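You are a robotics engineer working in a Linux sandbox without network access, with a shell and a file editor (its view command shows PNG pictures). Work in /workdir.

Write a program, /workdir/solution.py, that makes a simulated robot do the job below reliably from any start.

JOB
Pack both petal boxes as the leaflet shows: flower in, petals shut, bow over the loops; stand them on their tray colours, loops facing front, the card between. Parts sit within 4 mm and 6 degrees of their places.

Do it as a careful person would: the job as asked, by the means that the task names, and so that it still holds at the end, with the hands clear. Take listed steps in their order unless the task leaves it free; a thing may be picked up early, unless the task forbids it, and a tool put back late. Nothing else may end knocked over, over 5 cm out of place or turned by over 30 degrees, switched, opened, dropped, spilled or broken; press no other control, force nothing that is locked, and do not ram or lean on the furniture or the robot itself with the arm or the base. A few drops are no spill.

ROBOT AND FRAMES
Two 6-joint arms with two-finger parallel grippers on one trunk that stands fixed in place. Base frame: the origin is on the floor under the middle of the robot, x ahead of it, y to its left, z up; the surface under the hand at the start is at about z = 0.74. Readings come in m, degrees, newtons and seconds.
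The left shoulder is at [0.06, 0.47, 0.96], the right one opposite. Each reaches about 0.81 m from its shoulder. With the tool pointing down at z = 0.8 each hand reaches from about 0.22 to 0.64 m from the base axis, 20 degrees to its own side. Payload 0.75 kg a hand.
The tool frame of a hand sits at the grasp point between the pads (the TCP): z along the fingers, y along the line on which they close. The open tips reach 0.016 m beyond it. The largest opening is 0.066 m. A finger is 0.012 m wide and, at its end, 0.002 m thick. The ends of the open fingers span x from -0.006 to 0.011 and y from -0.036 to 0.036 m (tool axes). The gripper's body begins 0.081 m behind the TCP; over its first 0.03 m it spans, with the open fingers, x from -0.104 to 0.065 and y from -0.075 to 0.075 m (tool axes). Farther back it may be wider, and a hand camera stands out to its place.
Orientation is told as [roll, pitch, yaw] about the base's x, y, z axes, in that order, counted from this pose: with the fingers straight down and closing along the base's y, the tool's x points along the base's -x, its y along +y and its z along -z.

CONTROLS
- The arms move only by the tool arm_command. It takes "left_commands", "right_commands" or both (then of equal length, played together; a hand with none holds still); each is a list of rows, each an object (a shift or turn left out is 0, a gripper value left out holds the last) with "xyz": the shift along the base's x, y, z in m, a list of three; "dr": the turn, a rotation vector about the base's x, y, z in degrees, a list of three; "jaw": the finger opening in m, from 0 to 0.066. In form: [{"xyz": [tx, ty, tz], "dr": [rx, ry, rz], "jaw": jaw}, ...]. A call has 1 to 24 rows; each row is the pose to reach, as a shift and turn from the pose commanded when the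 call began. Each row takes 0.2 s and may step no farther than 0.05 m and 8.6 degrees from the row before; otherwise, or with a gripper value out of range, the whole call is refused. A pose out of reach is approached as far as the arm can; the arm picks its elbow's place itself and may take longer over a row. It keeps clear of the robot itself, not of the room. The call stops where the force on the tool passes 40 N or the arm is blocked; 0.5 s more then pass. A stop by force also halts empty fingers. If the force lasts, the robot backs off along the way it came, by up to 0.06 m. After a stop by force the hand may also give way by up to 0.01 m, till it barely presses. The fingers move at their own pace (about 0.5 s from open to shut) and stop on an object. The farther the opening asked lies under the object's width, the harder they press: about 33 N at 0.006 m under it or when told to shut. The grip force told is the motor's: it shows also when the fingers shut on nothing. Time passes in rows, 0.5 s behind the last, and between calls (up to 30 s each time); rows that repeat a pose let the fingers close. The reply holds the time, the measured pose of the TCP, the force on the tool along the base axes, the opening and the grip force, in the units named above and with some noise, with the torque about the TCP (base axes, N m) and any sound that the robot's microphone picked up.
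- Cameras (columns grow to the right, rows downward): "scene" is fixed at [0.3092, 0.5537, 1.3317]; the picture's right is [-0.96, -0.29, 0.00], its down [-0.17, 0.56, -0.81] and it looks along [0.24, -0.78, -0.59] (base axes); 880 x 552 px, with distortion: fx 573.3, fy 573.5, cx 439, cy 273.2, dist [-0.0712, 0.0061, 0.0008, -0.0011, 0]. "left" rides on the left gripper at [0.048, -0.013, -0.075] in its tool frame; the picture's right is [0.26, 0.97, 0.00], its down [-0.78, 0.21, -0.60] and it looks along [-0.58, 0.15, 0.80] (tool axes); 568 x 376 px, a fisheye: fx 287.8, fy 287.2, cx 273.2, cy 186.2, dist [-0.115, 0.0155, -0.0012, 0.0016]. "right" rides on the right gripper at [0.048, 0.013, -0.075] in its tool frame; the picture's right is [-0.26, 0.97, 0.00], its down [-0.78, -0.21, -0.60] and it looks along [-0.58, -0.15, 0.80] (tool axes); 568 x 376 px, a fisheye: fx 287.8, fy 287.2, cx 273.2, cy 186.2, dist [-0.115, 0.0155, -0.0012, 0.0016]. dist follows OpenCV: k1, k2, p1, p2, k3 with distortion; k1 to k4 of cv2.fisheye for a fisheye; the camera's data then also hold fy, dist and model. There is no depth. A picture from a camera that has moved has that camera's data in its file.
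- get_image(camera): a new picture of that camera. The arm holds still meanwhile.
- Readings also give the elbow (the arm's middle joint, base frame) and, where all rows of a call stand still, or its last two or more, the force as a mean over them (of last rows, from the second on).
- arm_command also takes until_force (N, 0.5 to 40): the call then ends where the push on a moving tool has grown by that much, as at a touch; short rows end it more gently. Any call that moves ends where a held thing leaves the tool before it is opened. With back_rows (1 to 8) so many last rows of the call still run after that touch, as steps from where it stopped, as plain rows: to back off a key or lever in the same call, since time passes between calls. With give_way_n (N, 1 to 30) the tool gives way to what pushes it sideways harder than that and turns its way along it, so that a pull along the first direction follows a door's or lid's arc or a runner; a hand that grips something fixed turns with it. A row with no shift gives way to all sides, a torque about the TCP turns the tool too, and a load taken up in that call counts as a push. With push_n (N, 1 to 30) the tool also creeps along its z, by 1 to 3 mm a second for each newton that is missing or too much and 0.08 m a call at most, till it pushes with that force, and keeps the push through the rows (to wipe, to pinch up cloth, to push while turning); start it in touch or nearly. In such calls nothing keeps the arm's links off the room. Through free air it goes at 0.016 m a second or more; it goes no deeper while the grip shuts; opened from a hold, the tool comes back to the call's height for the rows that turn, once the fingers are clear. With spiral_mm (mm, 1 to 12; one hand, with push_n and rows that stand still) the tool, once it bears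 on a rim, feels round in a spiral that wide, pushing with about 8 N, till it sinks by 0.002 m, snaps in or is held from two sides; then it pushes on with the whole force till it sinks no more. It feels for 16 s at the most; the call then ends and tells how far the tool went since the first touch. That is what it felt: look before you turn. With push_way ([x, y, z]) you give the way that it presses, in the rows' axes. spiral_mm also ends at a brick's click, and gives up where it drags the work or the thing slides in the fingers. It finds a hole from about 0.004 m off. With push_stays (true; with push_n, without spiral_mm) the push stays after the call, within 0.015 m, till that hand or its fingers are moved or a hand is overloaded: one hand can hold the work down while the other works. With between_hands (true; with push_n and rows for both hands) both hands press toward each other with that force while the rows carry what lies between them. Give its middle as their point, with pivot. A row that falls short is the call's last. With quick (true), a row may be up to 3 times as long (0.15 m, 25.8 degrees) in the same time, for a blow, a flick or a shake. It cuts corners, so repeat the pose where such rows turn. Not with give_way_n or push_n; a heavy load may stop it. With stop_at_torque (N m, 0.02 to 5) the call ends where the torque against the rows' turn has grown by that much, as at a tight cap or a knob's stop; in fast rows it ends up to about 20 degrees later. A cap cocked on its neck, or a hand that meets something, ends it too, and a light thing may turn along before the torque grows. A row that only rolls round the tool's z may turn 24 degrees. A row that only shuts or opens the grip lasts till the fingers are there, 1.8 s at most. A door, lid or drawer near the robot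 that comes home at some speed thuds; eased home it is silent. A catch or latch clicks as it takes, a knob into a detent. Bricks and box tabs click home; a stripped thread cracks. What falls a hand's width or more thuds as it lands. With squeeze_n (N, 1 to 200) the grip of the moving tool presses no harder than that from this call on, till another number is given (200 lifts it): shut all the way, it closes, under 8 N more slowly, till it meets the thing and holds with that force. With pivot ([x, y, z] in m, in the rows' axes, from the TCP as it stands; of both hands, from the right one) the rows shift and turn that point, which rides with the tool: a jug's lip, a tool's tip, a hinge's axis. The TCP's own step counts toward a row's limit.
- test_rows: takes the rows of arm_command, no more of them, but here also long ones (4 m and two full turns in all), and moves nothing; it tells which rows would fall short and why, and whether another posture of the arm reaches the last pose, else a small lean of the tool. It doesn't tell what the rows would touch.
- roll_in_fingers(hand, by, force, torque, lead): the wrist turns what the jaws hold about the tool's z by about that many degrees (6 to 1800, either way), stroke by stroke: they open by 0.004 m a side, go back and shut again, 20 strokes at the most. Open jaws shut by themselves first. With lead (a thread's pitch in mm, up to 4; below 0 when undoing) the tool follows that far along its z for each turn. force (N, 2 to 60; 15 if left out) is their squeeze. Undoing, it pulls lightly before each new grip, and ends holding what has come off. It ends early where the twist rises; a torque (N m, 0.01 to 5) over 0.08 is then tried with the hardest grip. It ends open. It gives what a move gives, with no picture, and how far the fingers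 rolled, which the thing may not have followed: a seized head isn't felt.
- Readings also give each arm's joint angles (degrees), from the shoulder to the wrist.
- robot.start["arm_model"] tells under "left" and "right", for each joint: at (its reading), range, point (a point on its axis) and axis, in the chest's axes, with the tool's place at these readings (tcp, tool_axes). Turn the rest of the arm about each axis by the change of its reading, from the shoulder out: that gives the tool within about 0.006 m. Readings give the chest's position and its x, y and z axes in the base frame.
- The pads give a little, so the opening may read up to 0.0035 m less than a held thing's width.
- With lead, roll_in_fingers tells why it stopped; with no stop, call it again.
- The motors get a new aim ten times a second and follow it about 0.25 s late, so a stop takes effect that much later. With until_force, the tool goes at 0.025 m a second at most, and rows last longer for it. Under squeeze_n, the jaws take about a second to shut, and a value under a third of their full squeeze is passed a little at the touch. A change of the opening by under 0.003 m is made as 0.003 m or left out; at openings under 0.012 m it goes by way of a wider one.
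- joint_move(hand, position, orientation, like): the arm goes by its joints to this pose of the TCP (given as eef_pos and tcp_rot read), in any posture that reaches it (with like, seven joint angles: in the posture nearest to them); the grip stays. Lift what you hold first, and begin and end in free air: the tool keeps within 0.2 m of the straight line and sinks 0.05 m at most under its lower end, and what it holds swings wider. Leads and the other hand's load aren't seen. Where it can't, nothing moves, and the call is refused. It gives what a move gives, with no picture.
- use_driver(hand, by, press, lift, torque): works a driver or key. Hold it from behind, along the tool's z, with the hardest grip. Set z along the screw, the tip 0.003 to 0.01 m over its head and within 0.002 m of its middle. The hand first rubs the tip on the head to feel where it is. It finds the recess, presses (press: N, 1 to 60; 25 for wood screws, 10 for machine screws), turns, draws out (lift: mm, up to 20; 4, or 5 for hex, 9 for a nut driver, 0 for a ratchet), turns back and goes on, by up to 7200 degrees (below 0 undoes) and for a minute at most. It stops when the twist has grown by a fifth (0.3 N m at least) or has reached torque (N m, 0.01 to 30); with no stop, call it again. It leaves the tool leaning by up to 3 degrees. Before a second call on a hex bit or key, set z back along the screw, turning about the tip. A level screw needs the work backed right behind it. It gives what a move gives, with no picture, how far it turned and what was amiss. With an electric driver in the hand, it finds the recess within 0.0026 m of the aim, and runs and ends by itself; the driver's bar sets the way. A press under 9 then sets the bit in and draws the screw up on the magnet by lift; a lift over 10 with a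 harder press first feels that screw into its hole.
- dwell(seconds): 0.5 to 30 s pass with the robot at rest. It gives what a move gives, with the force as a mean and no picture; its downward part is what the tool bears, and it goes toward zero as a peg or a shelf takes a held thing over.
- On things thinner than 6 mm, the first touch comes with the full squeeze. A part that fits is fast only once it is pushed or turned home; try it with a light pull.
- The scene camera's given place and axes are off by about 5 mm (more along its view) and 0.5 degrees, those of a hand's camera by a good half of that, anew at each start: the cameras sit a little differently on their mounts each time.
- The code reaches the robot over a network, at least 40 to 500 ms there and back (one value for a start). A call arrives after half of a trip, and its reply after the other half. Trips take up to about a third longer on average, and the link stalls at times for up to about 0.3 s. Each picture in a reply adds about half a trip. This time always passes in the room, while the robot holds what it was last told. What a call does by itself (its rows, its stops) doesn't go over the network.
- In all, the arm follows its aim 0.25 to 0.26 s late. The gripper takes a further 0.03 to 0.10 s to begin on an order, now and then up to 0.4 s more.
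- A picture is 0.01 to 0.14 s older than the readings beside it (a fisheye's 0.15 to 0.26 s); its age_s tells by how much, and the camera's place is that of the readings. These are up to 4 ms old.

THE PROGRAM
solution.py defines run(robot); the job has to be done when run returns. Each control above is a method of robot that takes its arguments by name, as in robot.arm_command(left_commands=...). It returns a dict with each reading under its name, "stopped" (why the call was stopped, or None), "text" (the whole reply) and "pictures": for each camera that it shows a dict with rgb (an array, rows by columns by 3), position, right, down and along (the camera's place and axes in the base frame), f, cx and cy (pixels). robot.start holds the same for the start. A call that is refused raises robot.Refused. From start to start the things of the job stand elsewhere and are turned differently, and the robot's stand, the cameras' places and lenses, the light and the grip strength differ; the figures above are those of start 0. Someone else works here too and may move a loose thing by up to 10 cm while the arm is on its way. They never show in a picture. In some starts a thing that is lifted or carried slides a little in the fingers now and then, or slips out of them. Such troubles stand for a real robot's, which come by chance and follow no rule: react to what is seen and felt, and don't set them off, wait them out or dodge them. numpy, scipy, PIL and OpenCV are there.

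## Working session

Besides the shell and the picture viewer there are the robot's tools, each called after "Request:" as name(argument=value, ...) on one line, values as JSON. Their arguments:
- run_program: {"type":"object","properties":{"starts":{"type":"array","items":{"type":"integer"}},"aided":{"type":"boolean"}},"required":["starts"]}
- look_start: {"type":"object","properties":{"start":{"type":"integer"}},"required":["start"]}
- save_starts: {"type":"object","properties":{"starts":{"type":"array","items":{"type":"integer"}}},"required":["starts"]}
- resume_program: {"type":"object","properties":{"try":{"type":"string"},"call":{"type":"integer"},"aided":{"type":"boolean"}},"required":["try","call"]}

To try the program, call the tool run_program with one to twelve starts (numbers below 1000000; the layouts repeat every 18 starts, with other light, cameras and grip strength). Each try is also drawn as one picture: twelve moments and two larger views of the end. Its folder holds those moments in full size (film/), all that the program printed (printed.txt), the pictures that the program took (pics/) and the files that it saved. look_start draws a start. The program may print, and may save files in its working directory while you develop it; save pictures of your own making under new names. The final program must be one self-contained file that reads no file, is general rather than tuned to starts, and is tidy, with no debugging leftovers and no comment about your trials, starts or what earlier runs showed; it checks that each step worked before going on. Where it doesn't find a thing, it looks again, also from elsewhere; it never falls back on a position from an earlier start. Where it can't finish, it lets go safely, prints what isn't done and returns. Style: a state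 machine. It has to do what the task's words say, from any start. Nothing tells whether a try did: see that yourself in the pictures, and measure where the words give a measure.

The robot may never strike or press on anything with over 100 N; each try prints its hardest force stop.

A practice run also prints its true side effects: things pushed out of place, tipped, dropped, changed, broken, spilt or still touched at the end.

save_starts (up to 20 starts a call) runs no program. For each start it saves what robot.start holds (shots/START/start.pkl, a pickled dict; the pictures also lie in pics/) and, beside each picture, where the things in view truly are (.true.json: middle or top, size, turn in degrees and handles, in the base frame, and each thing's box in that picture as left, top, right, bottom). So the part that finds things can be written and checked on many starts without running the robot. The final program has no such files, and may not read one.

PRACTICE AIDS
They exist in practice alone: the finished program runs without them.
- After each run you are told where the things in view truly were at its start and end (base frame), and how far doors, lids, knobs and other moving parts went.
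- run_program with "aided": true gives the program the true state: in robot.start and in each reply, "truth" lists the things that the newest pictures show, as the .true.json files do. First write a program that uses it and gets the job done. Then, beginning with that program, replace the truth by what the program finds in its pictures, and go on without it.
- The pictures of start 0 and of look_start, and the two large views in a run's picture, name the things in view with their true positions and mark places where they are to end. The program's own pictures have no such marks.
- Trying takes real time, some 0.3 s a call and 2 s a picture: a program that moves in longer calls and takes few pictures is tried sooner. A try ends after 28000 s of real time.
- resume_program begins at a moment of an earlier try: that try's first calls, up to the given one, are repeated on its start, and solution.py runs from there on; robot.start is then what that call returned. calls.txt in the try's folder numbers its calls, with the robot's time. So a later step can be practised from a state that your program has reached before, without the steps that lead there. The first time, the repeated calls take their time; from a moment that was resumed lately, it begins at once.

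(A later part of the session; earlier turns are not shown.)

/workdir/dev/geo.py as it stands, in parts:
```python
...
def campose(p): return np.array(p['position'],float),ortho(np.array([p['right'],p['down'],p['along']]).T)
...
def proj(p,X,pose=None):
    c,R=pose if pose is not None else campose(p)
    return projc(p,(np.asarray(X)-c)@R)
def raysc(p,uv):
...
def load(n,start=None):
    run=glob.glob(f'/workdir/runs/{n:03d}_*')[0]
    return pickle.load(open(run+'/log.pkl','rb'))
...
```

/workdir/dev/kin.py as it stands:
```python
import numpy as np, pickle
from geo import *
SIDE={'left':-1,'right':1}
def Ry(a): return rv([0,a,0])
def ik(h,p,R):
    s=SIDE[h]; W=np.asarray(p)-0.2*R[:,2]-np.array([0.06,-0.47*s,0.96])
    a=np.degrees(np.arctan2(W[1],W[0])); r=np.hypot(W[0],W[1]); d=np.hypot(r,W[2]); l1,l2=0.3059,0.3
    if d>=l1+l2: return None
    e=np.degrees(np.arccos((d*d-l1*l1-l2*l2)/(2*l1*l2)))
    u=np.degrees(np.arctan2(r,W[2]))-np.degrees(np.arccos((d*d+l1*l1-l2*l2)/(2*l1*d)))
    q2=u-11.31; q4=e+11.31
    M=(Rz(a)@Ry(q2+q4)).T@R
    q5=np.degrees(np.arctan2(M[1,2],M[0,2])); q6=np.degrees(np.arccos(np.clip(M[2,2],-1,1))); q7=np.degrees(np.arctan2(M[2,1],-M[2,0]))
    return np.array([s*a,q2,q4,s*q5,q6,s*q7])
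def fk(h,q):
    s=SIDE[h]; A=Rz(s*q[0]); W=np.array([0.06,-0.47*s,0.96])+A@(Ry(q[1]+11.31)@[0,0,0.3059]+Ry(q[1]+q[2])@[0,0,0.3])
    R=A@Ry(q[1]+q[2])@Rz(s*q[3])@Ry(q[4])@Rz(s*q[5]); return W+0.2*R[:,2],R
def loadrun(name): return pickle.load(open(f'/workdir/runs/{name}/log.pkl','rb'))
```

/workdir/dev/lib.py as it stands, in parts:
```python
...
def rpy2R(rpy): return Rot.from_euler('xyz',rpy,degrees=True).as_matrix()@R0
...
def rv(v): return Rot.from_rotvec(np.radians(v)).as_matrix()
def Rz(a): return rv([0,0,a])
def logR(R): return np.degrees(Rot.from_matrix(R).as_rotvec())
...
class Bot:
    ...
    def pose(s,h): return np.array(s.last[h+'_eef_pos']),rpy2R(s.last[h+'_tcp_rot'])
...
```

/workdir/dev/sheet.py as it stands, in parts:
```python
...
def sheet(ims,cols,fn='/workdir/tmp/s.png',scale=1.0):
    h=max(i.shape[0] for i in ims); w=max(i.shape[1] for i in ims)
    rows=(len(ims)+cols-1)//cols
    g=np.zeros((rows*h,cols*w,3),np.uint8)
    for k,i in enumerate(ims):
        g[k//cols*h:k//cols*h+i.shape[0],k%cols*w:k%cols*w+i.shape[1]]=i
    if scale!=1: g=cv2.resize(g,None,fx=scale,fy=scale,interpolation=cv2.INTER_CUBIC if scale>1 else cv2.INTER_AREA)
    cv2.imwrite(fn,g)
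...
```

View /workdir/tmp/s.png

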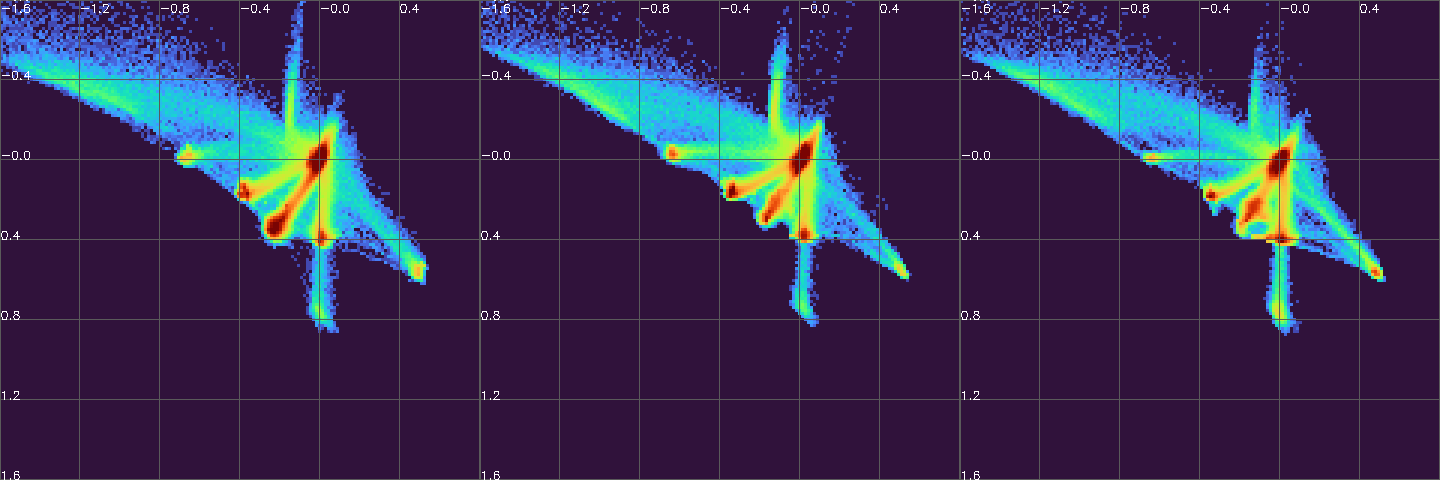

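```bash
cd /workdir; cat > dev/vis.py <<'EOF'
from kin import *
TABLE=0.74
HUES={'wood':(0,0),'green':(-.36,.17),'pink':(.01,.39),'green felt':(-.65,0),'pink felt':(.5,.57),'peony':(0,.77),'rose':(-.12,-.3),'bow':(-1.1,-.3),'grey':(-.18,.30)}
NAMES=list(HUES); CEN=np.array(list(HUES.values()),np.float32)
_rays={}
class View:
    def __init__(s,p):
        s.p=p; s.rgb=cv2.GaussianBlur(p['rgb'].astype(np.float32),(0,0),0.7); s.pose=campose(p)
        H,W=s.rgb.shape[:2]; key=(W,p['f'],p['cx'],p['cy'])
        if key not in _rays: _rays[key]=raysc(p,np.stack(np.meshgrid(np.arange(W),np.arange(H)),-1)).astype(np.float32)
        s.rays=_rays[key]; X=s.ground(s.rays[::4,::4])
        lg=np.log(s.rgb+4); a=lg[...,0]-lg[...,1]; b=lg[...,2]-lg[...,1]
        wood=(X[...,0]>0.22)&(X[...,0]<0.65)&(abs(X[...,1])<0.55)&((s.rgb.max(2)>60)&(a>0.08)&(b<-0.24)&(b>-0.55))[::4,::4]
        s.ab=np.stack([a-np.median(a[::4,::4][wood]),b-np.median(b[::4,::4][wood])],-1)
        s.l=lg[...,1]-np.median(lg[::4,::4,1][wood])
        d=((s.ab[:,:,None]-CEN)**2).sum(-1); s.cls=d.argmin(-1).astype(np.uint8)
        s.dark=(s.l<-0.62)&((s.cls==NAMES.index('grey'))|(s.cls==NAMES.index('pink'))|(s.cls==NAMES.index('green'))|(s.l<-1.2))
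        s.cls[s.dark]=255
    def ground(s,rays,z=TABLE):
        c,R=s.pose; d=rays@R.T; return c+d*((z-c[2])/np.minimum(d[...,2],-1e-3))[...,None]
    def mask(s,n): return s.cls==NAMES.index(n)
def samp(im,uv):
    return cv2.remap(im,uv[...,0].astype(np.float32),uv[...,1].astype(np.float32),cv2.INTER_LINEAR,borderMode=cv2.BORDER_CONSTANT,borderValue=0)
def petal(h,zs,u,w,n=17):
    t=np.linspace(0,1,n); return np.c_[CubicSpline(zs,u)(t),PchipInterpolator(zs,w)(t),t*h]/1000
SIDEP=petal(51.8,[0,.15,.3,.45,.6,.75,.88,.96,1],[0,0,.3,1,2.6,5.5,9.9,14,16.7],[26.6,26.1,25.7,24.8,23.3,20.1,15.4,9.7,5.5])
LOOPP=petal(62.9,[0,.15,.3,.45,.6,.75,.88,1],[0,-.8,-.5,.8,4,10,18.4,28.9],[26.5,26.5,26.1,24.7,21.5,16,9.6,4])
def strip(A,B,across=5):
    """quads, edge points and tangents of a ruled strip"""
    q=np.stack([A[:-1],A[1:],B[1:],B[:-1]],1)
    P=[(A[:-1]+A[1:])/2,(B[:-1]+B[1:])/2]; T=[A[1:]-A[:-1],B[1:]-B[:-1]]
    for f in (np.arange(across)+.5)/across: P.append(A+(B-A)*f); T.append(B-A)
    return q,np.vstack(P),np.vstack(T)
def join(parts): return tuple(np.concatenate(x) for x in zip(*parts))
th=np.linspace(0,2*np.pi,25); circ=np.c_[0*th,np.sin(th),np.cos(th)]
PS=strip(SIDEP,SIDEP*[1,-1,1]); PL=join([strip(LOOPP,LOOPP*[1,-1,1]),strip([.0265,0,.0701]+circ*.0139,[.0265,0,.0701]+circ*.0073,0)])
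BASE=strip(np.array([[-.028,.027,.0007],[.028,.027,.0007]]),np.array([[-.028,-.027,.0007],[.028,-.027,.0007]]),0)
def boxmodel(x,y,yaw,ang=(72,)*4,z=TABLE):
    parts=[]; Z=Rz(yaw); o=np.array([x,y,z])
    for k in range(4):
        a=np.radians(ang[k]); M=Z@Rz(90*k)@np.array([[-np.cos(a),0,np.sin(a)],[0,1,0],[np.sin(a),0,np.cos(a)]]); t=o+Z@Rz(90*k)@[.028,0,.0007]
        q,P,T=PS if k%2 else PL; parts.append((q@M.T+t,P@M.T+t,T@M.T))
    parts.append((BASE[0]@Z.T+o,BASE[1][:0],BASE[2][:0]))
    return join(parts)
def edges(v,pose,model,mask,L):
    """silhouette points of the model and the matching edge points in the picture"""
    q,P,T=model; H,W=mask.shape; c,R=pose
    uq=proj(v.p,q,pose); im=np.zeros((H*2,W*2),np.uint8)
    for poly in np.round((uq*2+.5)*8).astype(np.int32): cv2.fillConvexPoly(im,poly,255,8,3)
    uv=proj(v.p,P,pose); t=proj(v.p,P+T*0.01,pose)-uv; n=t[:,::-1]*[1,-1]/(np.linalg.norm(t,axis=1,keepdims=True)+1e-12)
    s=samp(im,(uv[:,None]+n[:,None]*np.array([-2.2,-.9,.9,2.2])[:,None])*2+.5).astype(float)
    out=(s[:,0]>200)&(s[:,1]>200)&(s[:,2]<100)&(s[:,3]<50); inn=(s[:,3]>200)&(s[:,2]>200)&(s[:,1]<100)&(s[:,0]<50)
    n[inn]*=-1; idx=np.nonzero((out|inn)&(uv[:,0]>4)&(uv[:,0]<W-5)&(uv[:,1]>4)&(uv[:,1]<H-5))[0]
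    if len(idx)==0: return idx,uv[:0],n[:0],0
    uv,n=uv[idx],n[idx]; k=np.arange(-L-3,L+3.1,1.); line=uv[:,None]+n[:,None]*k[:,None]
    m=samp(mask.astype(np.float32),line); d=samp(v.dark.astype(np.float32),line)+(1-samp(np.ones((H,W),np.float32),line))
    step=(m[:,:-6]+m[:,1:-5]+m[:,2:-4]-m[:,4:-2]-m[:,5:-1]-m[:,6:])/3
    dk=np.max([d[:,i:d.shape[1]-6+i] for i in range(7)],0)
    sc=np.where(dk>.3,0,step)-0.3*abs(k[3:-3])/L; j=sc.argmax(1); r=np.arange(len(j)); good=(step[r,j]>.6)&(dk[r,j]<=.3)
    seen=(dk[:,L]<=.3).sum()
    e=uv+n*k[3:-3][j][:,None]; kk=np.linspace(-2.5,2.5,11); col=samp(v.rgb,e[:,None]+n[:,None]*kk[:,None])
    dc=col[:,0]-col[:,-1]; f=np.clip(((col-col[:,-1:])*dc[:,None]).sum(-1)/((dc*dc).sum(-1)[:,None]+1e-6),0,1)
    e=e+n*((f[:,1:]+f[:,:-1]).sum(1)*.25-2.5)[:,None]
    return idx[good],e[good],n[good],seen
def solve(x,sig,items,Ls=(20,14,10,6,4,3,3),x0=None):
    """items: (view, pose(x), model(x), mask)"""
    x=np.array(x,float); x0=x.copy() if x0 is None else np.array(x0,float); sig=np.array(sig,float)
    for L in Ls:
        cs=[edges(v,pf(x),mf(x),m,L) for v,pf,mf,m in items]
        def res(x): return np.concatenate([((proj(v.p,mf(x)[1][c[0]],pf(x))-c[1])*c[2]).sum(1) for (v,pf,mf,m),c in zip(items,cs)])
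        r=res(x); J=np.array([(res(x+1e-3*sig*e)-r)/1e-3 for e in np.eye(len(x))]).T; d=np.zeros(len(x)); sc=max(.5,L/6)
        for _ in range(5):
            w=1/(1+((r+J@d)/sc)**2)/(sc*3)**2; A=(J.T*w)@J+np.eye(len(x)); d=-np.linalg.solve(A,(J.T*w)@r+(x-x0)/sig)
        x=x+d*sig
    r=res(x); return x,r,cs,np.linalg.inv(A)*np.outer(sig,sig)
def draw(v,pose,models,im=None,k=2):
    if im is None: im=cv2.resize(v.p['rgb'][:,:,::-1],None,fx=k,fy=k,interpolation=cv2.INTER_CUBIC)
    for m in models:
        for u in proj(v.p,m[1],pose): cv2.circle(im,(int((u[0]+.5)*k),int((u[1]+.5)*k)),1,(0,0,255),-1)
    return im
EOF
cat > tmp/p1.py <<'EOF'
import sys; sys.path[:0]=['dev','tmp']
from vis import *; from sheet import sheet
np.set_printoptions(precision=1,suppress=True,linewidth=200)
out={}; ims=[]
for run in ('014_start0','014_start5','014_start7'):
    L=[e for e in loadrun(run) if e[0]=='pic']; T=L[2][5]
    B={c:boxmodel(*T[c+' favour box']['centre'][:2],T[c+' favour box']['yaw']) for c in('green','pink')}
    for k,e in enumerate(L[2:]):
        v=View(e[3]); h=e[1]; tcp=np.array(e[4][h+'_eef_pos']); c,R=v.pose
        pf=lambda x:(tcp+x[:3]/1000+rv(x[3:6])@(c-tcp),rv(x[3:6])@R)
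        x,r,cs,C=solve(np.zeros(6),[8,8,8,4,4,4],[(v,pf,lambda x,b=b:B[b],v.mask(b)) for b in B],(30,25,20,14,10,6,4,3,3))
        out[run,k]=(h,x,C,e[4],v.pose)
        if run!='014_start7': print(run[-1],h[0],k,x,'sd',np.sqrt(np.diag(C)),[(len(c[0]),c[3]) for c in cs],'%.2f'%np.median(abs(r)),np.delete(e[4][h+'_joint angles'],2).round())
        if k%9==0 and len(ims)<6: ims.append(draw(v,pf(x),B.values(),k=1))
sheet(ims,3); pickle.dump(out,open('tmp/poses.pkl','wb'))
EOF
time python3 tmp/p1.py | sed 's/np.int64//g'
```

```text
0 l 0 [ 0.1 -3.5 -1.9  1.  -1.8 -0.3] sd [0.6 0.3 0.7 0.1 0.2 0.1] [(167, (167)), (151, (165))] 0.17 [ 55.  28.  86.  -2.  64. -47.]
0 l 1 [ 0.3 -2.8 -3.4  1.6 -2.6  0.1] sd [0.6 0.4 0.9 0.2 0.3 0.1] [(218, (219)), (101, (108))] 0.20 [62. 32. 74.  4. 81. 25.]
0 l 2 [-2.8 -1.2 -2.4  1.3 -1.1 -0.5] sd [0.7 0.8 1.  0.1 0.2 0.1] [(163, (167)), (119, (117))] 0.20 [ 39.  23. 104.  28.  49. -96.]
0 l 3 [-4.  -3.2 -2.7  0.8 -1.  -0.8] sd [0.6 0.3 0.5 0.1 0.2 0.1] [(235, (235)), (64, (59))] 0.22 [  45.   20.  109.   29.   30. -120.]
0 l 4 [-0.4 -3.3 -2.1  0.9 -1.9 -0.1] sd [0.8 0.3 0.8 0.2 0.3 0.1] [(156, (156)), (110, (130))] 0.21 [ 56.  41.  62.  -6.  82. -75.]
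0 l 5 [ 0.3 -3.1 -3.1  1.5 -2.7  0.3] sd [0.5 0.3 0.6 0.1 0.3 0.1] [(213, (213)), (101, (110))] 0.23 [63. 46. 54.  0. 90. 20.]
0 l 6 [-0.5 -2.7 -1.8  1.1 -2.  -0.2] sd [0.5 0.3 0.6 0.1 0.2 0.1] [(164, (164)), (136, (147))] 0.18 [ 53.  35.  77.  -0.  67. -54.]
0 l 7 [-1.9 -2.7 -1.6  0.5 -1.2 -0.5] sd [0.6 0.9 0.7 0.5 0.4 0.2] [(131, (134)), (0, 0)] 0.13 [ 66.  32.  93. -20.  35. 136.]
0 l 8 [ 0.2 -4.1 -2.3  1.1 -2.2 -0.2] sd [0.3 0.4 0.8 0.2 0.2 0.1] [(189, (194)), (21, (21))] 0.20 [68. 33. 85. -8. 56. 46.]
0 l 9 [-0.9 -4.6 -1.4  0.7 -2.5 -0.1] sd [1.1 0.3 0.6 0.2 0.5 0.1] [(129, (136)), (92, (96))] 0.15 [ 65.  42.  64. -14.  82. -48.]
0 l 10 [-0.5 -0.4 -4.7  1.5 -2.2  0.9] sd [0.5 0.5 0.4 0.1 0.2 0.1] [(232, (232)), (111, (111))] 0.21 [ 66.  64.  15.   0. 102.  82.]
0 l 11 [-3.3 -4.4 -0.7  0.6 -1.1 -1. ] sd [0.7 0.4 0.6 0.1 0.2 0.1] [(223, (223)), (74, (75))] 0.21 [ 49.  12. 118.   4.  22. -94.]
0 l 12 [-1.9 -2.3 -3.7  1.3 -1.6 -0.4] sd [0.4 0.3 0.6 0.1 0.2 0.1] [(147, (148)), (134, (139))] 0.15 [ 48.  31.  92.  19.  54. -62.]
0 l 13 [ 0.2 -2.8 -3.4  1.5 -2.4 -0. ] sd [0.6 0.2 0.6 0.1 0.3 0.1] [(211, (211)), (109, (115))] 0.15 [59. 42. 65.  2. 84. -8.]
0 r 14 [ 1.3 -4.  -1.1 -2.6  0.9  1.3] sd [0.6 0.4 0.8 0.1 0.3 0.1] [(72, (77)), (218, (218))] 0.22 [ 36.  -0. 129.   3.  48.  -9.]
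0 r 15 [ 3.3 -4.7 -0.6 -2.8  0.2  1.1] sd [0.6 0.6 1.  0.2 0.3 0.1] [(16, (46)), (217, (217))] 0.19 [ 43.  -0. 125.  -1.  57.  15.]
0 r 16 [ 2.4 -4.4 -0.3 -2.7  0.7  1.1] sd [1.2 0.6 0.6 0.2 0.4 0.1] [(158, (157)), (211, (210))] 0.28 [ 33.  12. 102.  13.  78.  43.]
0 r 17 [-2.9  6.7 -0.1  0.6  0.9  2.8] sd [0.3 0.3 0.5 0.1 0.2 0.1] [(118, (118)), (210, (210))] 0.24 [ 12.  -2. 150.  71.  32. -43.]
0 r 18 [ 2.9 -3.6  2.  -3.2  0.7  0.5] sd [1.  0.3 0.8 0.2 0.3 0.1] [(194, (210)), (168, (163))] 0.22 [ 34.   7. 113. -11.  65. -53.]
0 r 19 [-3.   1.  -2.3 -1.4  1.9  2.3] sd [0.5 0.5 0.7 0.1 0.2 0.1] [(103, (105)), (199, (196))] 0.21 [ 19. -13. 148.  29.  33. -62.]
0 r 20 [ 5.1 -4.3 -0.3 -2.7 -0.2  1. ] sd [0.5 0.6 0.7 0.2 0.3 0.1] [(88, (83)), (202, (202))] 0.30 [ 51.   9. 118.  -9.  50.  71.]
0 r 21 [ 8.5 12.7  0.1  0.7 -1.3  2.7] sd [0.5 0.5 0.3 0.2 0.2 0.1] [(46, (46)), (227, (227))] 0.25 [ 63.  15. 117. 130. -55.  45.]
0 r 22 [ 4.9 -4.4 -0.4 -2.7 -0.4  1.1] sd [0.4 0.5 0.8 0.2 0.3 0.1] [(74, (71)), (197, (198))] 0.32 [ 50.   9. 122. -14.  43.  73.]
0 r 23 [ 4.7 -5.7  0.3 -2.6 -0.4  1.2] sd [0.6 0.7 0.9 0.3 0.3 0.2] [(4, (4)), (207, (209))] 0.18 [ 51.   9. 118.  -7.  53.  91.]
0 r 24 [ 0.8 -3.4 -1.  -2.5  1.1  1.3] sd [0.6 0.5 1.3 0.2 0.3 0.2] [(17, (29)), (177, (177))] 0.14 [ 34. -12. 143.  -1.  37.  -1.]
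0 r 25 [ 5.2 -4.8 -0.9 -2.8 -0.8  0.6] sd [1.7 1.2 1.2 0.4 0.5 0.2] [(0, 0), (188, (186))] 0.14 [ 55.   2. 117. -15.  46. 145.]
0 r 26 [ 1.2 -2.8 -1.9 -2.4  0.9  1.4] sd [0.4 0.3 0.6 0.2 0.2 0.1] [(20, (32)), (209, (210))] 0.18 [ 36.  -2. 138.  -2.  31.  -1.]
0 r 27 [ 0.6 -3.3  0.4 -2.8  1.3  1. ] sd [0.9 0.3 1.  0.2 0.3 0.1] [(163, (183)), (179, (178))] 0.19 [ 26.  -1. 122.   1.  59. -50.]
5 l 0 [-0.6 -9.1  8.9 -0.8 -1.8 -4.5] sd [0.7 0.3 0.8 0.2 0.2 0.1] [(176, (175)), (149, (152))] 0.31 [ 58.  22.  96.  -2.  60. -47.]
5 l 1 [-1.3 -7.5  6.  -1.2 -2.  -4. ] sd [0.7 0.5 1.1 0.2 0.3 0.1] [(211, (211)), (170, (172))] 0.33 [65. 25. 86.  4. 77. 25.]
5 l 2 [ 2.6 -2.5  7.  -0.4 -3.  -4.1] sd [0.8 0.6 1.2 0.2 0.3 0.2] [(168, (182)), (40, (55))] 0.19 [  40.   18.  112.   30.   47. -100.]
5 l 3 [-1.3 -3.8 10.2  0.5 -3.9 -3.9] sd [0.6 0.3 0.6 0.2 0.2 0.1] [(232, (229)), (95, (104))] 0.27 [  46.   15.  117.   32.   28. -124.]
5 l 4 [ -0.5 -11.9   7.9  -0.7  -0.9  -4.7] sd [0.7 0.4 0.5 0.2 0.2 0.1] [(222, (221)), (124, (124))] 0.25 [ 58.  33.  75.  -6.  77. -75.]
5 l 5 [-0.9 -8.7  6.6 -1.2 -1.5 -4.1] sd [0.6 0.4 0.7 0.2 0.3 0.1] [(213, (213)), (190, (191))] 0.36 [66. 37. 69.  1. 84. 20.]
5 l 6 [ 0.2 -9.2  9.3 -0.7 -1.6 -4.7] sd [0.6 0.3 1.  0.2 0.2 0.1] [(127, (126)), (148, (147))] 0.27 [ 55.  29.  89.  -0.  62. -55.]
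5 l 7 [-1.8 -3.5  6.4 -0.7 -3.3 -3.6] sd [0.6 0.5 0.8 0.2 0.2 0.1] [(198, (199)), (155, (157))] 0.30 [ 59.  16. 107.  18.  46.  18.]
5 l 8 [  0.1 -10.    9.4  -0.6  -1.6  -5. ] sd [0.6 0.3 0.5 0.2 0.2 0.1] [(216, (216)), (77, (77))] 0.28 [ 54.  30.  86.   3.  63. -86.]
5 l 9 [ 1.7 -7.8  7.3 -1.8 -1.1 -3.7] sd [0.5 0.5 0.5 0.2 0.2 0.1] [(214, (214)), (152, (148))] 0.46 [64. 48. 53.  5. 96. 38.]
5 l 10 [  0.1 -11.    9.2  -0.6  -1.4  -4.6] sd [0.8 0.4 0.9 0.2 0.2 0.1] [(159, (157)), (175, (166))] 0.28 [ 58.  29.  81.  -4.  74. -52.]
5 l 11 [-3.1 -7.9 11.7 -0.2 -2.5 -4.6] sd [0.9 0.5 0.8 0.2 0.2 0.2] [(235, (235)), (105, (120))] 0.29 [ 52.   9. 116.   4.  36. -85.]
5 l 12 [-3.8 -5.4  9.6 -0.6 -2.7 -4.4] sd [0.5 0.4 0.7 0.1 0.2 0.1] [(209, (210)), (186, (204))] 0.28 [ 61.  10. 118.   6.  35.  -5.]
5 l 13 [-0.3 -8.   7.9 -1.4 -1.6 -4.1] sd [0.7 0.4 1.  0.2 0.4 0.1] [(213, (213)), (94, (130))] 0.42 [65. 35. 76.  5. 80. 41.]
5 r 14 [-6.1  3.7  3.2  1.7 -0.2  0.3] sd [0.5 0.6 0.6 0.2 0.2 0.1] [(119, (117)), (202, (203))] 0.29 [ 53.  19. 101.  -2.  62.  41.]
5 r 15 [-0.3  4.3  5.9  0.6  0.2  0.4] sd [0.9 0.5 0.8 0.2 0.2 0.1] [(228, (229)), (191, (191))] 0.25 [ 42.  16.  96.  -2.  74. -72.]
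5 r 16 [-3.2  4.6  5.   0.8  0.2  0.2] sd [0.9 0.5 0.9 0.2 0.3 0.1] [(178, (175)), (196, (199))] 0.25 [ 47.  14. 101.  -3.  73. -32.]
5 r 17 [-5.4  4.6  5.8  1.5 -0.1  0.5] sd [1.  1.4 1.3 0.6 0.5 0.2] [(25, (25)), (127, (126))] 0.16 [ 61.  14. 113. -20.  36. 134.]
5 r 18 [-2.9  5.9  5.2  0.8  0.6  0.3] sd [0.9 0.6 1.  0.2 0.2 0.1] [(234, (232)), (150, (150))] 0.30 [ 49.  15.  97.  -5.  82. -38.]
5 r 19 [-5.9  3.9  4.1  1.3  0.2  0.3] sd [0.4 0.4 0.7 0.2 0.1 0.1] [(54, (54)), (180, (179))] 0.21 [ 57.  11. 124.  -8.  36.  35.]
5 r 20 [-6.7  4.9  4.2  1.2  0.3  0.3] sd [0.4 0.5 0.8 0.2 0.2 0.1] [(86, (80)), (200, (201))] 0.26 [ 58.   8. 119. -12.  48.  34.]
5 r 21 [-6.1  4.4  3.3  1.5  0.1  0.5] sd [0.6 0.8 0.6 0.2 0.3 0.1] [(92, (92)), (176, (176))] 0.37 [ 66.  13. 110. -19.  45. 126.]
5 r 22 [-5.6  3.3  3.   1.7  0.3  0.1] sd [0.3 0.6 0.6 0.2 0.2 0.1] [(87, (87)), (204, (205))] 0.39 [ 58.  19. 108. -11.  48.  67.]
5 r 23 [-4.2  5.   2.9  1.6  0.2  0.3] sd [0.4 0.6 0.5 0.2 0.2 0.1] [(118, (114)), (195, (196))] 0.36 [ 60.  20. 101.  -6.  59.  88.]
5 r 24 [-4.8  3.4  4.9  0.9 -0.3 -0.3] sd [0.5 0.5 1.  0.2 0.2 0.1] [(60, (60)), (212, (217))] 0.25 [ 47.  -0. 130.  -1.  39.   1.]
5 r 25 [-2.8  3.4  7.3  1.  -0.3 -0.2] sd [0.4 0.4 0.8 0.2 0.2 0.1] [(100, (99)), (203, (203))] 0.23 [ 45.   5. 123.  14.  44.   9.]
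5 r 26 [-2.5  3.4  6.1  0.7  0.1  0.1] sd [0.7 0.3 0.8 0.2 0.2 0.1] [(232, (228)), (162, (161))] 0.28 [ 44.   9. 111.   3.  62. -47.]
5 r 27 [-5.6  5.6  3.8  0.8  0.1  0.1] sd [1.1 0.5 1.  0.2 0.3 0.1] [(131, (125)), (208, (216))] 0.24 [ 50.  12. 102.  -8.  75. -16.]
real	0m9.455s
user	0m8.766s
sys	0m0.285s
```

```bash
cd /workdir; cat > tmp/p2.py <<'EOF'
import sys; sys.path[:0]=['dev','tmp']
from vis import *
np.set_printoptions(precision=2,suppress=True,linewidth=220)
P=pickle.load(open('tmp/poses.pkl','rb'))
def grav(h,q):
    s=SIDE[h]; A=Rz(s*q[0]); B=A@Ry(q[1]+q[2]); C=B@Rz(s*q[3]); D=C@Ry(q[4]); R=D@Rz(s*q[5])
    up=A@Ry(q[1]+11.31)[:,2]; fo=B[:,2]
    t=lambda ax,v: ax@np.cross(v,[0,0,-1]); z=R[:,2]
    return np.array([0,t(A[:,1],up*.306*2+fo*.3*1.3+z*.09),t(A[:,1],fo*.3*1.3+z*.09),t(s*B[:,2],z*.09),t(C[:,1],z*.09),0])
def qof(h,r):
    q=ik(h,np.array(r[h+'_eef_pos']),rpy2R(r[h+'_tcp_rot'])); qj=np.delete(r[h+'_joint angles'],2)
    return qj if q is None or abs(q-qj).max()>2 else q
def fit(run,h,use,show=False):
    data=[v for k,v in P.items() if k[0]==run and v[0]==h]
    sig=np.r_[np.full(6,2.),np.full(3,2.),np.full(3,.3),np.full(6,1e-3)+('comp' in use)*np.array([0,2,2,4,4,0]),np.full(3,.5),[.05,.05,.3],np.full(6,1e-3)+('back' in use)*.3,np.full(6,1e-3)+('base' in use)*np.array([3,3,3,.5,.5,.5])]
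    def pred(z,d):
        _,x,C,r,(c,R)=d; q=qof(h,r); p0,R0_=fk(h,q); tcp=np.array(r[h+'_eef_pos'])
        m=np.array(r[h+'_moment']); 
        p1,R1=fk(h,q+z[:6]+z[12:18]*grav(h,q)+z[24:30]*np.sign(grav(h,q)))
        sh=np.array([.06,-.47*SIDE[h],.96]); p1=sh+z[30:33]/1000+rv(z[33:36])@(p1-sh); R1=rv(z[33:36])@R1
        cl=R0_.T@(c-p0)+z[6:9]/1000; Rl=rv(z[9:12])@R0_.T@R
        c1=p1+R1@cl; Rc=R1@Rl; o=np.array([.35,0,.74])
        c1=o+z[18:21]/1000+rv(z[21:24])@(c1-o); Rc=rv(z[21:24])@Rc
        D=Rc@R.T; return np.r_[(c1-tcp-D@(c-tcp))*1000,logR(D)]
    W=[np.linalg.cholesky(np.linalg.inv(d[2]+np.diag([.3]*3+[.06]*3)**2)).T for d in data]
    f=lambda z:np.r_[np.concatenate([w@(pred(z*sig,d)-d[1]) for d,w in zip(data,W)]),z]
    s=least_squares(f,np.zeros(len(sig))); z=s.x*sig; E=np.array([pred(z,d)-d[1] for d in data])
    print(run,h,use,'chi %.0f'%(2*s.cost),'rms',np.sqrt((E**2).mean(0)))
    if show: print('    off',z[:6],'cam',z[6:12],'comp',z[12:18],'w',z[18:24],'base',z[30:])
for run in ('014_start0','014_start5','014_start7'):
    for h in SIDE:
        fit(run,h,'',True); fit(run,h,'comp',True); fit(run,h,'comp back base')
EOF
time python3 tmp/p2.py
```

```text
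014_start0 left  chi 48 rms [0.47 0.38 0.51 0.13 0.2  0.08]
    off [ 0.8   0.81 -0.71 -2.04  0.08  1.  ] cam [-1.13 -0.68 -0.73 -0.49 -0.12 -0.  ] comp [-0.  0.  0.  0. -0. -0.] w [-0.35  0.33  0.09  0.06 -0.1   0.4 ] base [-0.  0.  0.  0. -0. -0.]
014_start0 left comp chi 44 rms [0.49 0.38 0.43 0.12 0.2  0.08]
    off [ 0.81  0.52 -0.72 -2.05  0.06  1.02] cam [-1.11 -0.7  -0.63 -0.48 -0.1  -0.  ] comp [0.   0.26 0.27 1.73 1.   0.  ] w [-0.21  0.1  -0.02  0.05 -0.09  0.39] base [-0.  0. -0.  0. -0. -0.]
014_start0 left comp back base chi 26 rms [0.36 0.36 0.3  0.13 0.11 0.07]
014_start0 right  chi 86 rms [0.49 0.56 0.47 0.14 0.11 0.08]
    off [ 0.2   0.5  -0.45 -2.17  2.11  0.65] cam [-0.68  0.5   0.27 -0.25  0.01  0.01] comp [ 0. -0. -0. -0.  0. -0.] w [ 1.22  1.79  0.03 -0.11 -0.03  0.39] base [ 0.  0.  0. -0. -0.  0.]
014_start0 right comp chi 66 rms [0.48 0.5  0.43 0.14 0.12 0.08]
    off [ 0.21  0.87 -0.42 -2.15  2.13  0.52] cam [-0.94  0.34  0.94 -0.22 -0.01  0.  ] comp [-0.   -0.55 -0.64 -3.63  1.16  0.  ] w [ 0.8   1.16  0.35 -0.12 -0.03  0.27] base [ 0.  0.  0. -0. -0.  0.]
014_start0 right comp back base chi 26 rms [0.32 0.27 0.35 0.09 0.1  0.07]
014_start5 left  chi 212 rms [1.22 0.55 0.82 0.15 0.3  0.24]
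    off [ 1.17 -0.19  0.28 -1.29 -1.87 -3.25] cam [-0.53  2.47 -8.28  0.04  0.01  0.02] comp [ 0. -0.  0.  0.  0. -0.] w [ 0.07 -0.42  0.17  0.02  0.03  0.55] base [ 0. -0.  0. -0.  0. -0.]
014_start5 left comp chi 202 rms [1.19 0.57 0.8  0.14 0.3  0.24]
    off [ 1.22  0.06 -0.76 -1.36 -1.94 -3.2 ] cam [-0.45  2.41 -8.49  0.04 -0.01  0.02] comp [-0.   -0.29  3.05  1.86 -0.42 -0.  ] w [ 0.05 -0.4   0.29  0.02  0.05  0.57] base [ 0. -0.  0. -0.  0. -0.]
014_start5 left comp back base chi 186 rms [1.12 0.57 0.88 0.14 0.27 0.24]
014_start5 right  chi 151 rms [0.85 0.91 1.18 0.28 0.23 0.15]
    off [ 0.08  0.04  0.05  0.91 -1.17 -1.1 ] cam [ 1.07  0.21 -4.67 -0.19  0.27 -0.01] comp [ 0.  0. -0.  0. -0.  0.] w [-0.64 -0.67  0.46 -0.05 -0.04 -0.64] base [-0. -0.  0. -0. -0.  0.]
014_start5 right comp chi 133 rms [0.86 0.87 1.08 0.27 0.25 0.15]
    off [ 0.09 -0.7   0.71  0.87 -1.15 -1.03] cam [ 0.98  0.36 -4.9  -0.18  0.31 -0.02] comp [ 0.    1.06 -1.61  0.94 -0.05 -0.  ] w [-0.34 -0.21  0.12 -0.03 -0.03 -0.61] base [-0. -0.  0. -0. -0. -0.]
014_start5 right comp back base chi 118 rms [0.87 0.82 0.98 0.25 0.23 0.15]
014_start7 left  chi 126 rms [0.85 0.56 1.13 0.24 0.36 0.23]
    off [-0.64 -0.06  0.01  1.27  0.79 -0.54] cam [-3.6   1.61  4.9  -0.37  0.03 -0.  ] comp [-0. -0. -0. -0. -0. -0.] w [ 0.4  -0.66 -0.07 -0.    0.01  0.03] base [ 0. -0. -0. -0. -0.  0.]
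014_start7 left comp chi 118 rms [0.89 0.57 1.04 0.24 0.35 0.22]
    off [-0.64  0.08  0.42  1.28  0.84 -0.61] cam [-3.68  1.77  4.76 -0.38  0.03 -0.  ] comp [-0.   -0.08 -1.62 -3.14 -2.62 -0.  ] w [ 0.19 -0.35 -0.07 -0.    0.01  0.1 ] base [ 0. -0. -0. -0.  0.  0.]
014_start7 left comp back base chi 111 rms [0.9  0.6  1.01 0.22 0.33 0.23]
014_start7 right  chi 104 rms [0.61 0.6  0.63 0.19 0.18 0.14]
    off [ 0.19  0.48 -0.45 -0.91  0.23 -1.69] cam [-2.11  1.69  3.35  0.16  0.13 -0.08] comp [ 0.  0. -0. -0.  0.  0.] w [ 0.11  0.28  0.25 -0.04 -0.02 -0.18] base [ 0.  0.  0. -0. -0.  0.]
014_start7 right comp chi 97 rms [0.61 0.56 0.59 0.19 0.19 0.13]
    off [ 0.22  0.21 -0.17 -0.95  0.23 -1.6 ] cam [-2.31  1.58  3.03  0.11  0.17 -0.08] comp [ 0.    0.32 -0.68 -4.02  1.08  0.  ] w [ 0.16  0.33 -0.07 -0.02 -0.02 -0.12] base [ 0.  0. -0. -0. -0.  0.]
014_start7 right comp back base chi 90 rms [0.57 0.51 0.49 0.16 0.17 0.13]
real	0m31.355s
user	0m30.708s
sys	0m0.138s
```

```bash
cd /workdir; cat > tmp/t.py <<'EOF'
import json,glob,numpy as np,pickle
for s in range(18):
    T={}
    for f in glob.glob(f'shots/{s}/pics/*.true.json'):
        d=json.load(open(f))
        for t in (d if isinstance(d,list) else d.get('things',d)): T[t['name']]=t
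    S=pickle.load(open(f'shots/{s}/start.pkl','rb')); p=S['pictures']['left']; q=S['pictures']['right']
    def pe(n):
        t=T.get(n)
        if not t: return None
        c=np.array(t['centre'])-t['pivot']; h=np.array(t['handles'][0])-t['pivot']
        return (round(np.hypot(*c[:2])*1000),round(c[2]*1000),round(np.hypot(*h[:2])*1000),round(h[2]*1000),t['now'])
    print(s,[T[n]['size'] if n in T else None for n in('green favour box','wooden favour tray','ribbon bow','greeting card','yellow wax rose')],pe('green box left petal'),pe('green box back loop petal'),p['f'],p['cx'],q['f'])
EOF
python3 tmp/t.py
```

```text
0 [[0.056, 0.056, 0.001], [0.265, 0.082, 0.018], [0.055, 0.042, 0.013], [0.07, 0.001, 0.05], [0.038, 0.037, 0.03]] (22, 11, 41, 23, 72.0) (29, 16, 42, 22, 72.0) 287.8 273.2 287.8
1 [[0.056, 0.056, 0.001], [0.265, 0.082, 0.018], [0.055, 0.042, 0.013], [0.07, 0.001, 0.05], [0.038, 0.037, 0.03]] (22, 11, 40, 23, 72.2) (28, 16, 40, 22, 72.1) 287.8 273.2 287.8
2 [[0.056, 0.056, 0.001], [0.265, 0.082, 0.018], [0.055, 0.042, 0.013], [0.07, 0.001, 0.05], [0.038, 0.037, 0.03]] (23, 11, 41, 23, 72.2) (29, 16, 41, 22, 72.1) 287.8 273.2 287.8
3 [[0.056, 0.056, 0.001], [0.265, 0.082, 0.018], [0.055, 0.042, 0.013], [0.07, 0.001, 0.05], [0.038, 0.037, 0.03]] (22, 11, 40, 23, 72.2) (29, 16, 40, 22, 72.1) 287.8 273.2 287.8
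4 [[0.056, 0.056, 0.001], [0.265, 0.082, 0.018], [0.055, 0.042, 0.013], [0.07, 0.001, 0.05], [0.038, 0.037, 0.03]] (22, 11, 40, 23, 72.2) (29, 16, 41, 22, 72.1) 287.8 273.2 287.8
5 [[0.056, 0.056, 0.001], [0.265, 0.082, 0.018], [0.055, 0.042, 0.013], [0.07, 0.001, 0.05], [0.038, 0.037, 0.03]] (23, 11, 41, 23, 72.2) (29, 16, 41, 22, 72.1) 287.8 273.2 287.8
6 [[0.056, 0.056, 0.001], [0.265, 0.082, 0.018], [0.055, 0.042, 0.013], [0.07, 0.001, 0.05], [0.038, 0.037, 0.03]] (23, 11, 41, 23, 72.2) (28, 16, 40, 22, 72.1) 287.8 273.2 287.8
7 [[0.056, 0.056, 0.001], [0.265, 0.082, 0.018], [0.055, 0.042, 0.013], [0.07, 0.001, 0.05], [0.038, 0.037, 0.03]] (23, 11, 41, 23, 72.2) (29, 16, 41, 22, 72.1) 287.8 273.2 287.8
8 [[0.056, 0.056, 0.001], [0.265, 0.082, 0.018], [0.055, 0.042, 0.013], [0.07, 0.001, 0.05], [0.038, 0.037, 0.03]] (22, 11, 40, 23, 72.2) (29, 16, 41, 22, 72.1) 287.8 273.2 287.8
9 [[0.056, 0.056, 0.001], [0.265, 0.082, 0.018], [0.055, 0.042, 0.013], [0.07, 0.001, 0.05], [0.038, 0.037, 0.03]] (21, 11, 40, 23, 72.2) (29, 16, 40, 22, 72.1) 287.8 273.2 287.8
10 [[0.056, 0.056, 0.001], [0.265, 0.082, 0.018], [0.055, 0.042, 0.013], [0.07, 0.001, 0.05], [0.038, 0.037, 0.03]] (23, 11, 41, 23, 72.2) (28, 16, 40, 22, 72.1) 287.8 273.2 287.8
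11 [[0.056, 0.056, 0.001], [0.265, 0.082, 0.018], [0.055, 0.042, 0.013], [0.07, 0.001, 0.05], [0.038, 0.037, 0.03]] (22, 11, 40, 23, 72.2) (29, 16, 41, 22, 72.1) 287.8 273.2 287.8
12 [[0.056, 0.056, 0.001], [0.265, 0.082, 0.018], [0.055, 0.042, 0.013], [0.07, 0.001, 0.05], [0.038, 0.037, 0.03]] (22, 11, 41, 23, 72.2) (28, 16, 40, 22, 72.1) 287.8 273.2 287.8
13 [[0.056, 0.056, 0.001], [0.265, 0.082, 0.018], [0.055, 0.042, 0.013], [0.07, 0.001, 0.05], [0.038, 0.037, 0.03]] (22, 11, 41, 23, 72.2) (29, 16, 41, 22, 72.1) 287.8 273.2 287.8
14 [[0.056, 0.056, 0.001], [0.265, 0.082, 0.018], [0.055, 0.042, 0.013], [0.07, 0.001, 0.05], [0.038, 0.037, 0.03]] (22, 11, 41, 23, 72.2) (29, 16, 41, 22, 72.1) 287.8 273.2 287.8
15 [[0.056, 0.056, 0.001], [0.265, 0.082, 0.018], [0.055, 0.042, 0.013], [0.07, 0.001, 0.05], [0.038, 0.037, 0.03]] (22, 11, 41, 23, 72.2) None 287.8 273.2 287.8
16 [[0.056, 0.056, 0.001], [0.265, 0.082, 0.018], [0.055, 0.042, 0.013], [0.07, 0.001, 0.05], [0.038, 0.037, 0.03]] (22, 11, 40, 23, 72.2) (29, 16, 41, 22, 72.1) 287.8 273.2 287.8
17 [[0.056, 0.056, 0.001], [0.265, 0.082, 0.018], [0.055, 0.042, 0.013], [0.07, 0.001, 0.05], [0.038, 0.037, 0.03]] (22, 11, 41, 23, 72.2) (29, 16, 41, 22, 72.1) 287.8 273.2 287.8
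```

```bash
cd /workdir; cat > tmp/p3.py <<'EOF'
import sys; sys.path[:0]=['dev','tmp']
from vis import *
np.set_printoptions(precision=2,suppress=True,linewidth=220)
P=pickle.load(open('tmp/poses.pkl','rb'))
exec(open('tmp/p2.py').read().split("def grav")[1].split("def fit")[0].join(["def grav",""]))
for run in ('014_start0','014_start5','014_start7'):
    L=[e for e in loadrun(run) if e[0]=='pic'][2:]; T=L[0][5]
    b0={c:np.r_[T[c+' favour box']['centre'][:2],T[c+' favour box']['yaw']] for c in('green','pink')}
    obs=[]; prevq={}
    M=[e for e in loadrun(run)]
    for k,e in enumerate(L):
        v=View(e[3]); h=e[1]; tcp=np.array(e[4][h+'_eef_pos']); c,R=v.pose; x=P[run,k][1]
        pose=(tcp+x[:3]/1000+rv(x[3:6])@(c-tcp),rv(x[3:6])@R); q=qof(h,e[4]); p0,R0_=fk(h,q)
        for b in b0:
            m=boxmodel(*b0[b]); idx,uv,n,_=edges(v,pose,m,v.mask(b),4); loc=boxmodel(0,0,0)[1][idx]
            obs.append((h,v.p,q,R0_.T@(c-p0),R0_.T@R,b,loc[::2],uv[::2],n[::2],grav(h,q)))
    for use in ('f','f c k','f c k comp','f c k comp back'):
      u=use.split()
      arm=np.r_[np.full(6,2.),np.full(3,2.),np.full(3,.3),.04*('f' in u),np.full(2,4.)*('c' in u),.02*('k' in u),('comp' in u)*np.array([0,2,2,4,4,0]),('back' in u)*np.array([0,0,0,.3,.3,0])]+1e-6
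      sig=np.r_[arm,arm,np.tile([.0004,.0004,.4],2)]; N=len(arm)
      def res(z):
        out=[]
        for h,p,q,cl,Rl,b,loc,uv,n,g in obs:
            a=z[:N] if h=='left' else z[N:2*N]; bp=b0[b]+(z[2*N:2*N+3] if b=='green' else z[2*N+3:])
            p1,R1=fk(h,q+a[:6]+a[16:22]*g+a[22:28]*np.tanh(g*200)); pose=(p1+R1@(cl+a[6:9]/1000),R1@rv(a[9:12])@Rl)
            pp=dict(p,f=p['f']*(1+a[12]),fy=p['fy']*(1+a[12]),cx=p['cx']+a[13],cy=p['cy']+a[14],dist=np.array(p['dist'])+[a[15],0,0,0])
            out.append(((proj(pp,loc@Rz(bp[2]).T+[bp[0],bp[1],0],pose)-uv)*n).sum(1))
        return np.concatenate(out)
      z=np.zeros(len(sig)); act=np.nonzero(sig>1e-5)[0]
      for it in range(4):
        r=res(z); J=np.array([(res(z+1e-3*sig*e)-r)/1e-3 for e in np.eye(len(z))[act]]).T
        w=1/(1+(r/(10 if it<2 else 1.))**2)/4; z[act]-=sig[act]*np.linalg.solve((J.T*w)@J+np.eye(len(act)),(J.T*w)@r+z[act]/sig[act])
      r=res(z); print(run,use,'med %.3f rms %.3f'%(np.median(abs(r)),np.sqrt(np.mean(np.minimum(r*r,4)))),'boxes',z[2*N:]*[1000,1000,1,1000,1000,1])
      if len(u) in(3,5):
        for a in (z[:N],z[N:2*N]): print('    off',a[:6],'cam',a[6:12],'f%%,c,k',a[12:16]*[100,1,1,100],'comp',a[17:21],'back',a[25:27])
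EOF
time python3 tmp/p3.py
```

```text
014_start0 f med 0.327 rms 0.624 boxes [-0.14 -0.21 -0.38 -1.25 -1.39 -0.52]
014_start0 f c k med 0.322 rms 0.623 boxes [-0.17 -0.25 -0.42 -1.23 -1.33 -0.54]
    off [ 0.83  0.68 -0.55 -1.98  0.01  0.9 ] cam [-1.1  -1.02 -0.69 -0.29 -0.02  0.01] f%%,c,k [ 0.19 -1.29 -0.66 -0.25] comp [0. 0. 0. 0.] back [0. 0.]
    off [ 0.11  0.39 -0.58 -2.21  2.13  0.61] cam [-1.19  0.32  1.45 -0.22 -0.11  0.  ] f%%,c,k [-0.28 -0.1   0.83  0.18] comp [0. 0. 0. 0.] back [0. 0.]
014_start0 f c k comp med 0.293 rms 0.546 boxes [ 0.2   0.16 -0.41 -0.86 -0.87 -0.47]
014_start0 f c k comp back med 0.278 rms 0.530 boxes [ 0.22  0.19 -0.4  -0.74 -0.82 -0.44]
    off [ 0.76  0.56 -0.42 -1.96  0.03  0.86] cam [-1.09 -1.02 -0.55 -0.3  -0.    0.01] f%%,c,k [ 0.18 -1.25 -0.66 -0.23] comp [ 0.1  -0.3   0.5   0.97] back [ 0.02 -0.01]
    off [ 0.09  0.87 -0.4  -2.07  2.2   0.47] cam [-1.2   0.26  1.18 -0.1  -0.19  0.  ] f%%,c,k [ 0.12 -0.47  1.52  0.28] comp [-1.09 -0.99 -6.56 -3.83] back [0.09 0.08]
014_start5 f med 0.469 rms 0.820 boxes [-0.11  1.14  0.54  0.76 -0.26  0.31]
014_start5 f c k med 0.467 rms 0.818 boxes [-0.11  1.16  0.54  0.75 -0.26  0.3 ]
    off [ 1.2  -0.59  0.62 -1.28 -2.   -2.41] cam [-1.39  1.81 -6.47  0.16  0.29  0.02] f%%,c,k [-0.29 -0.12 -1.05  0.18] comp [0. 0. 0. 0.] back [0. 0.]
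    off [ 0.05 -0.26  0.29  1.08 -1.11 -0.91] cam [ 1.31  0.78 -4.22 -0.13  0.13 -0.01] f%%,c,k [-0.37  0.26  0.5   0.07] comp [0. 0. 0. 0.] back [0. 0.]
014_start5 f c k comp med 0.446 rms 0.779 boxes [-0.16  0.82  0.49  0.62 -0.58  0.25]
014_start5 f c k comp back med 0.437 rms 0.767 boxes [-0.16  0.85  0.47  0.6  -0.62  0.23]
    off [ 1.27 -0.15 -0.69 -1.36 -2.05 -2.4 ] cam [-1.36  1.52 -6.18  0.22  0.18  0.03] f%%,c,k [-0.35 -0.8  -0.8   0.45] comp [-0.58  3.66  2.03 -1.85] back [-0.01  0.02]
    off [ 0.02 -0.64  1.08  1.1  -1.2  -0.85] cam [ 1.19  1.28 -5.08 -0.04  0.25 -0.03] f%%,c,k [-0.47  0.19 -0.1  -0.01] comp [ 0.78 -2.12  2.01  4.7 ] back [-0.05 -0.13]
014_start7 f med 0.394 rms 0.741 boxes [ 0.16  0.5   0.6  -0.21 -0.27 -0.13]
014_start7 f c k med 0.386 rms 0.736 boxes [ 0.15  0.48  0.56 -0.19 -0.23 -0.11]
    off [-0.68  0.04 -0.12  1.27  0.84 -0.6 ] cam [-3.44  1.98  3.88  0.14 -0.   -0.01] f%%,c,k [ 0.28 -1.52 -0.14 -0.13] comp [0. 0. 0. 0.] back [0. 0.]
    off [ 0.22  0.19 -0.26 -0.86  0.16 -1.56] cam [-0.74  1.94  2.44  0.09 -0.08 -0.08] f%%,c,k [ 1.22  0.15  0.63 -0.95] comp [0. 0. 0. 0.] back [0. 0.]
014_start7 f c k comp med 0.366 rms 0.716 boxes [ 0.23  0.36  0.53 -0.31 -0.3  -0.16]
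014_start7 f c k comp back med 0.368 rms 0.714 boxes [ 0.25  0.34  0.51 -0.33 -0.28 -0.17]
    off [-0.68 -0.11  0.38  1.27  0.89 -0.66] cam [-3.68  2.06  3.93  0.14  0.04 -0.01] f%%,c,k [ 0.17 -1.59 -0.13 -0.1 ] comp [ 0.28 -1.67 -0.95 -1.63] back [0.01 0.01]
    off [ 0.18 -0.45  0.21 -0.82  0.1  -1.53] cam [-1.37  1.56  2.19  0.05  0.05 -0.07] f%%,c,k [ 1.26 -0.25  1.04 -1.2 ] comp [ 0.81 -0.92 -1.57  1.04] back [0.   0.07]
real	0m23.314s
user	0m23.958s
sys	0m0.343s
```

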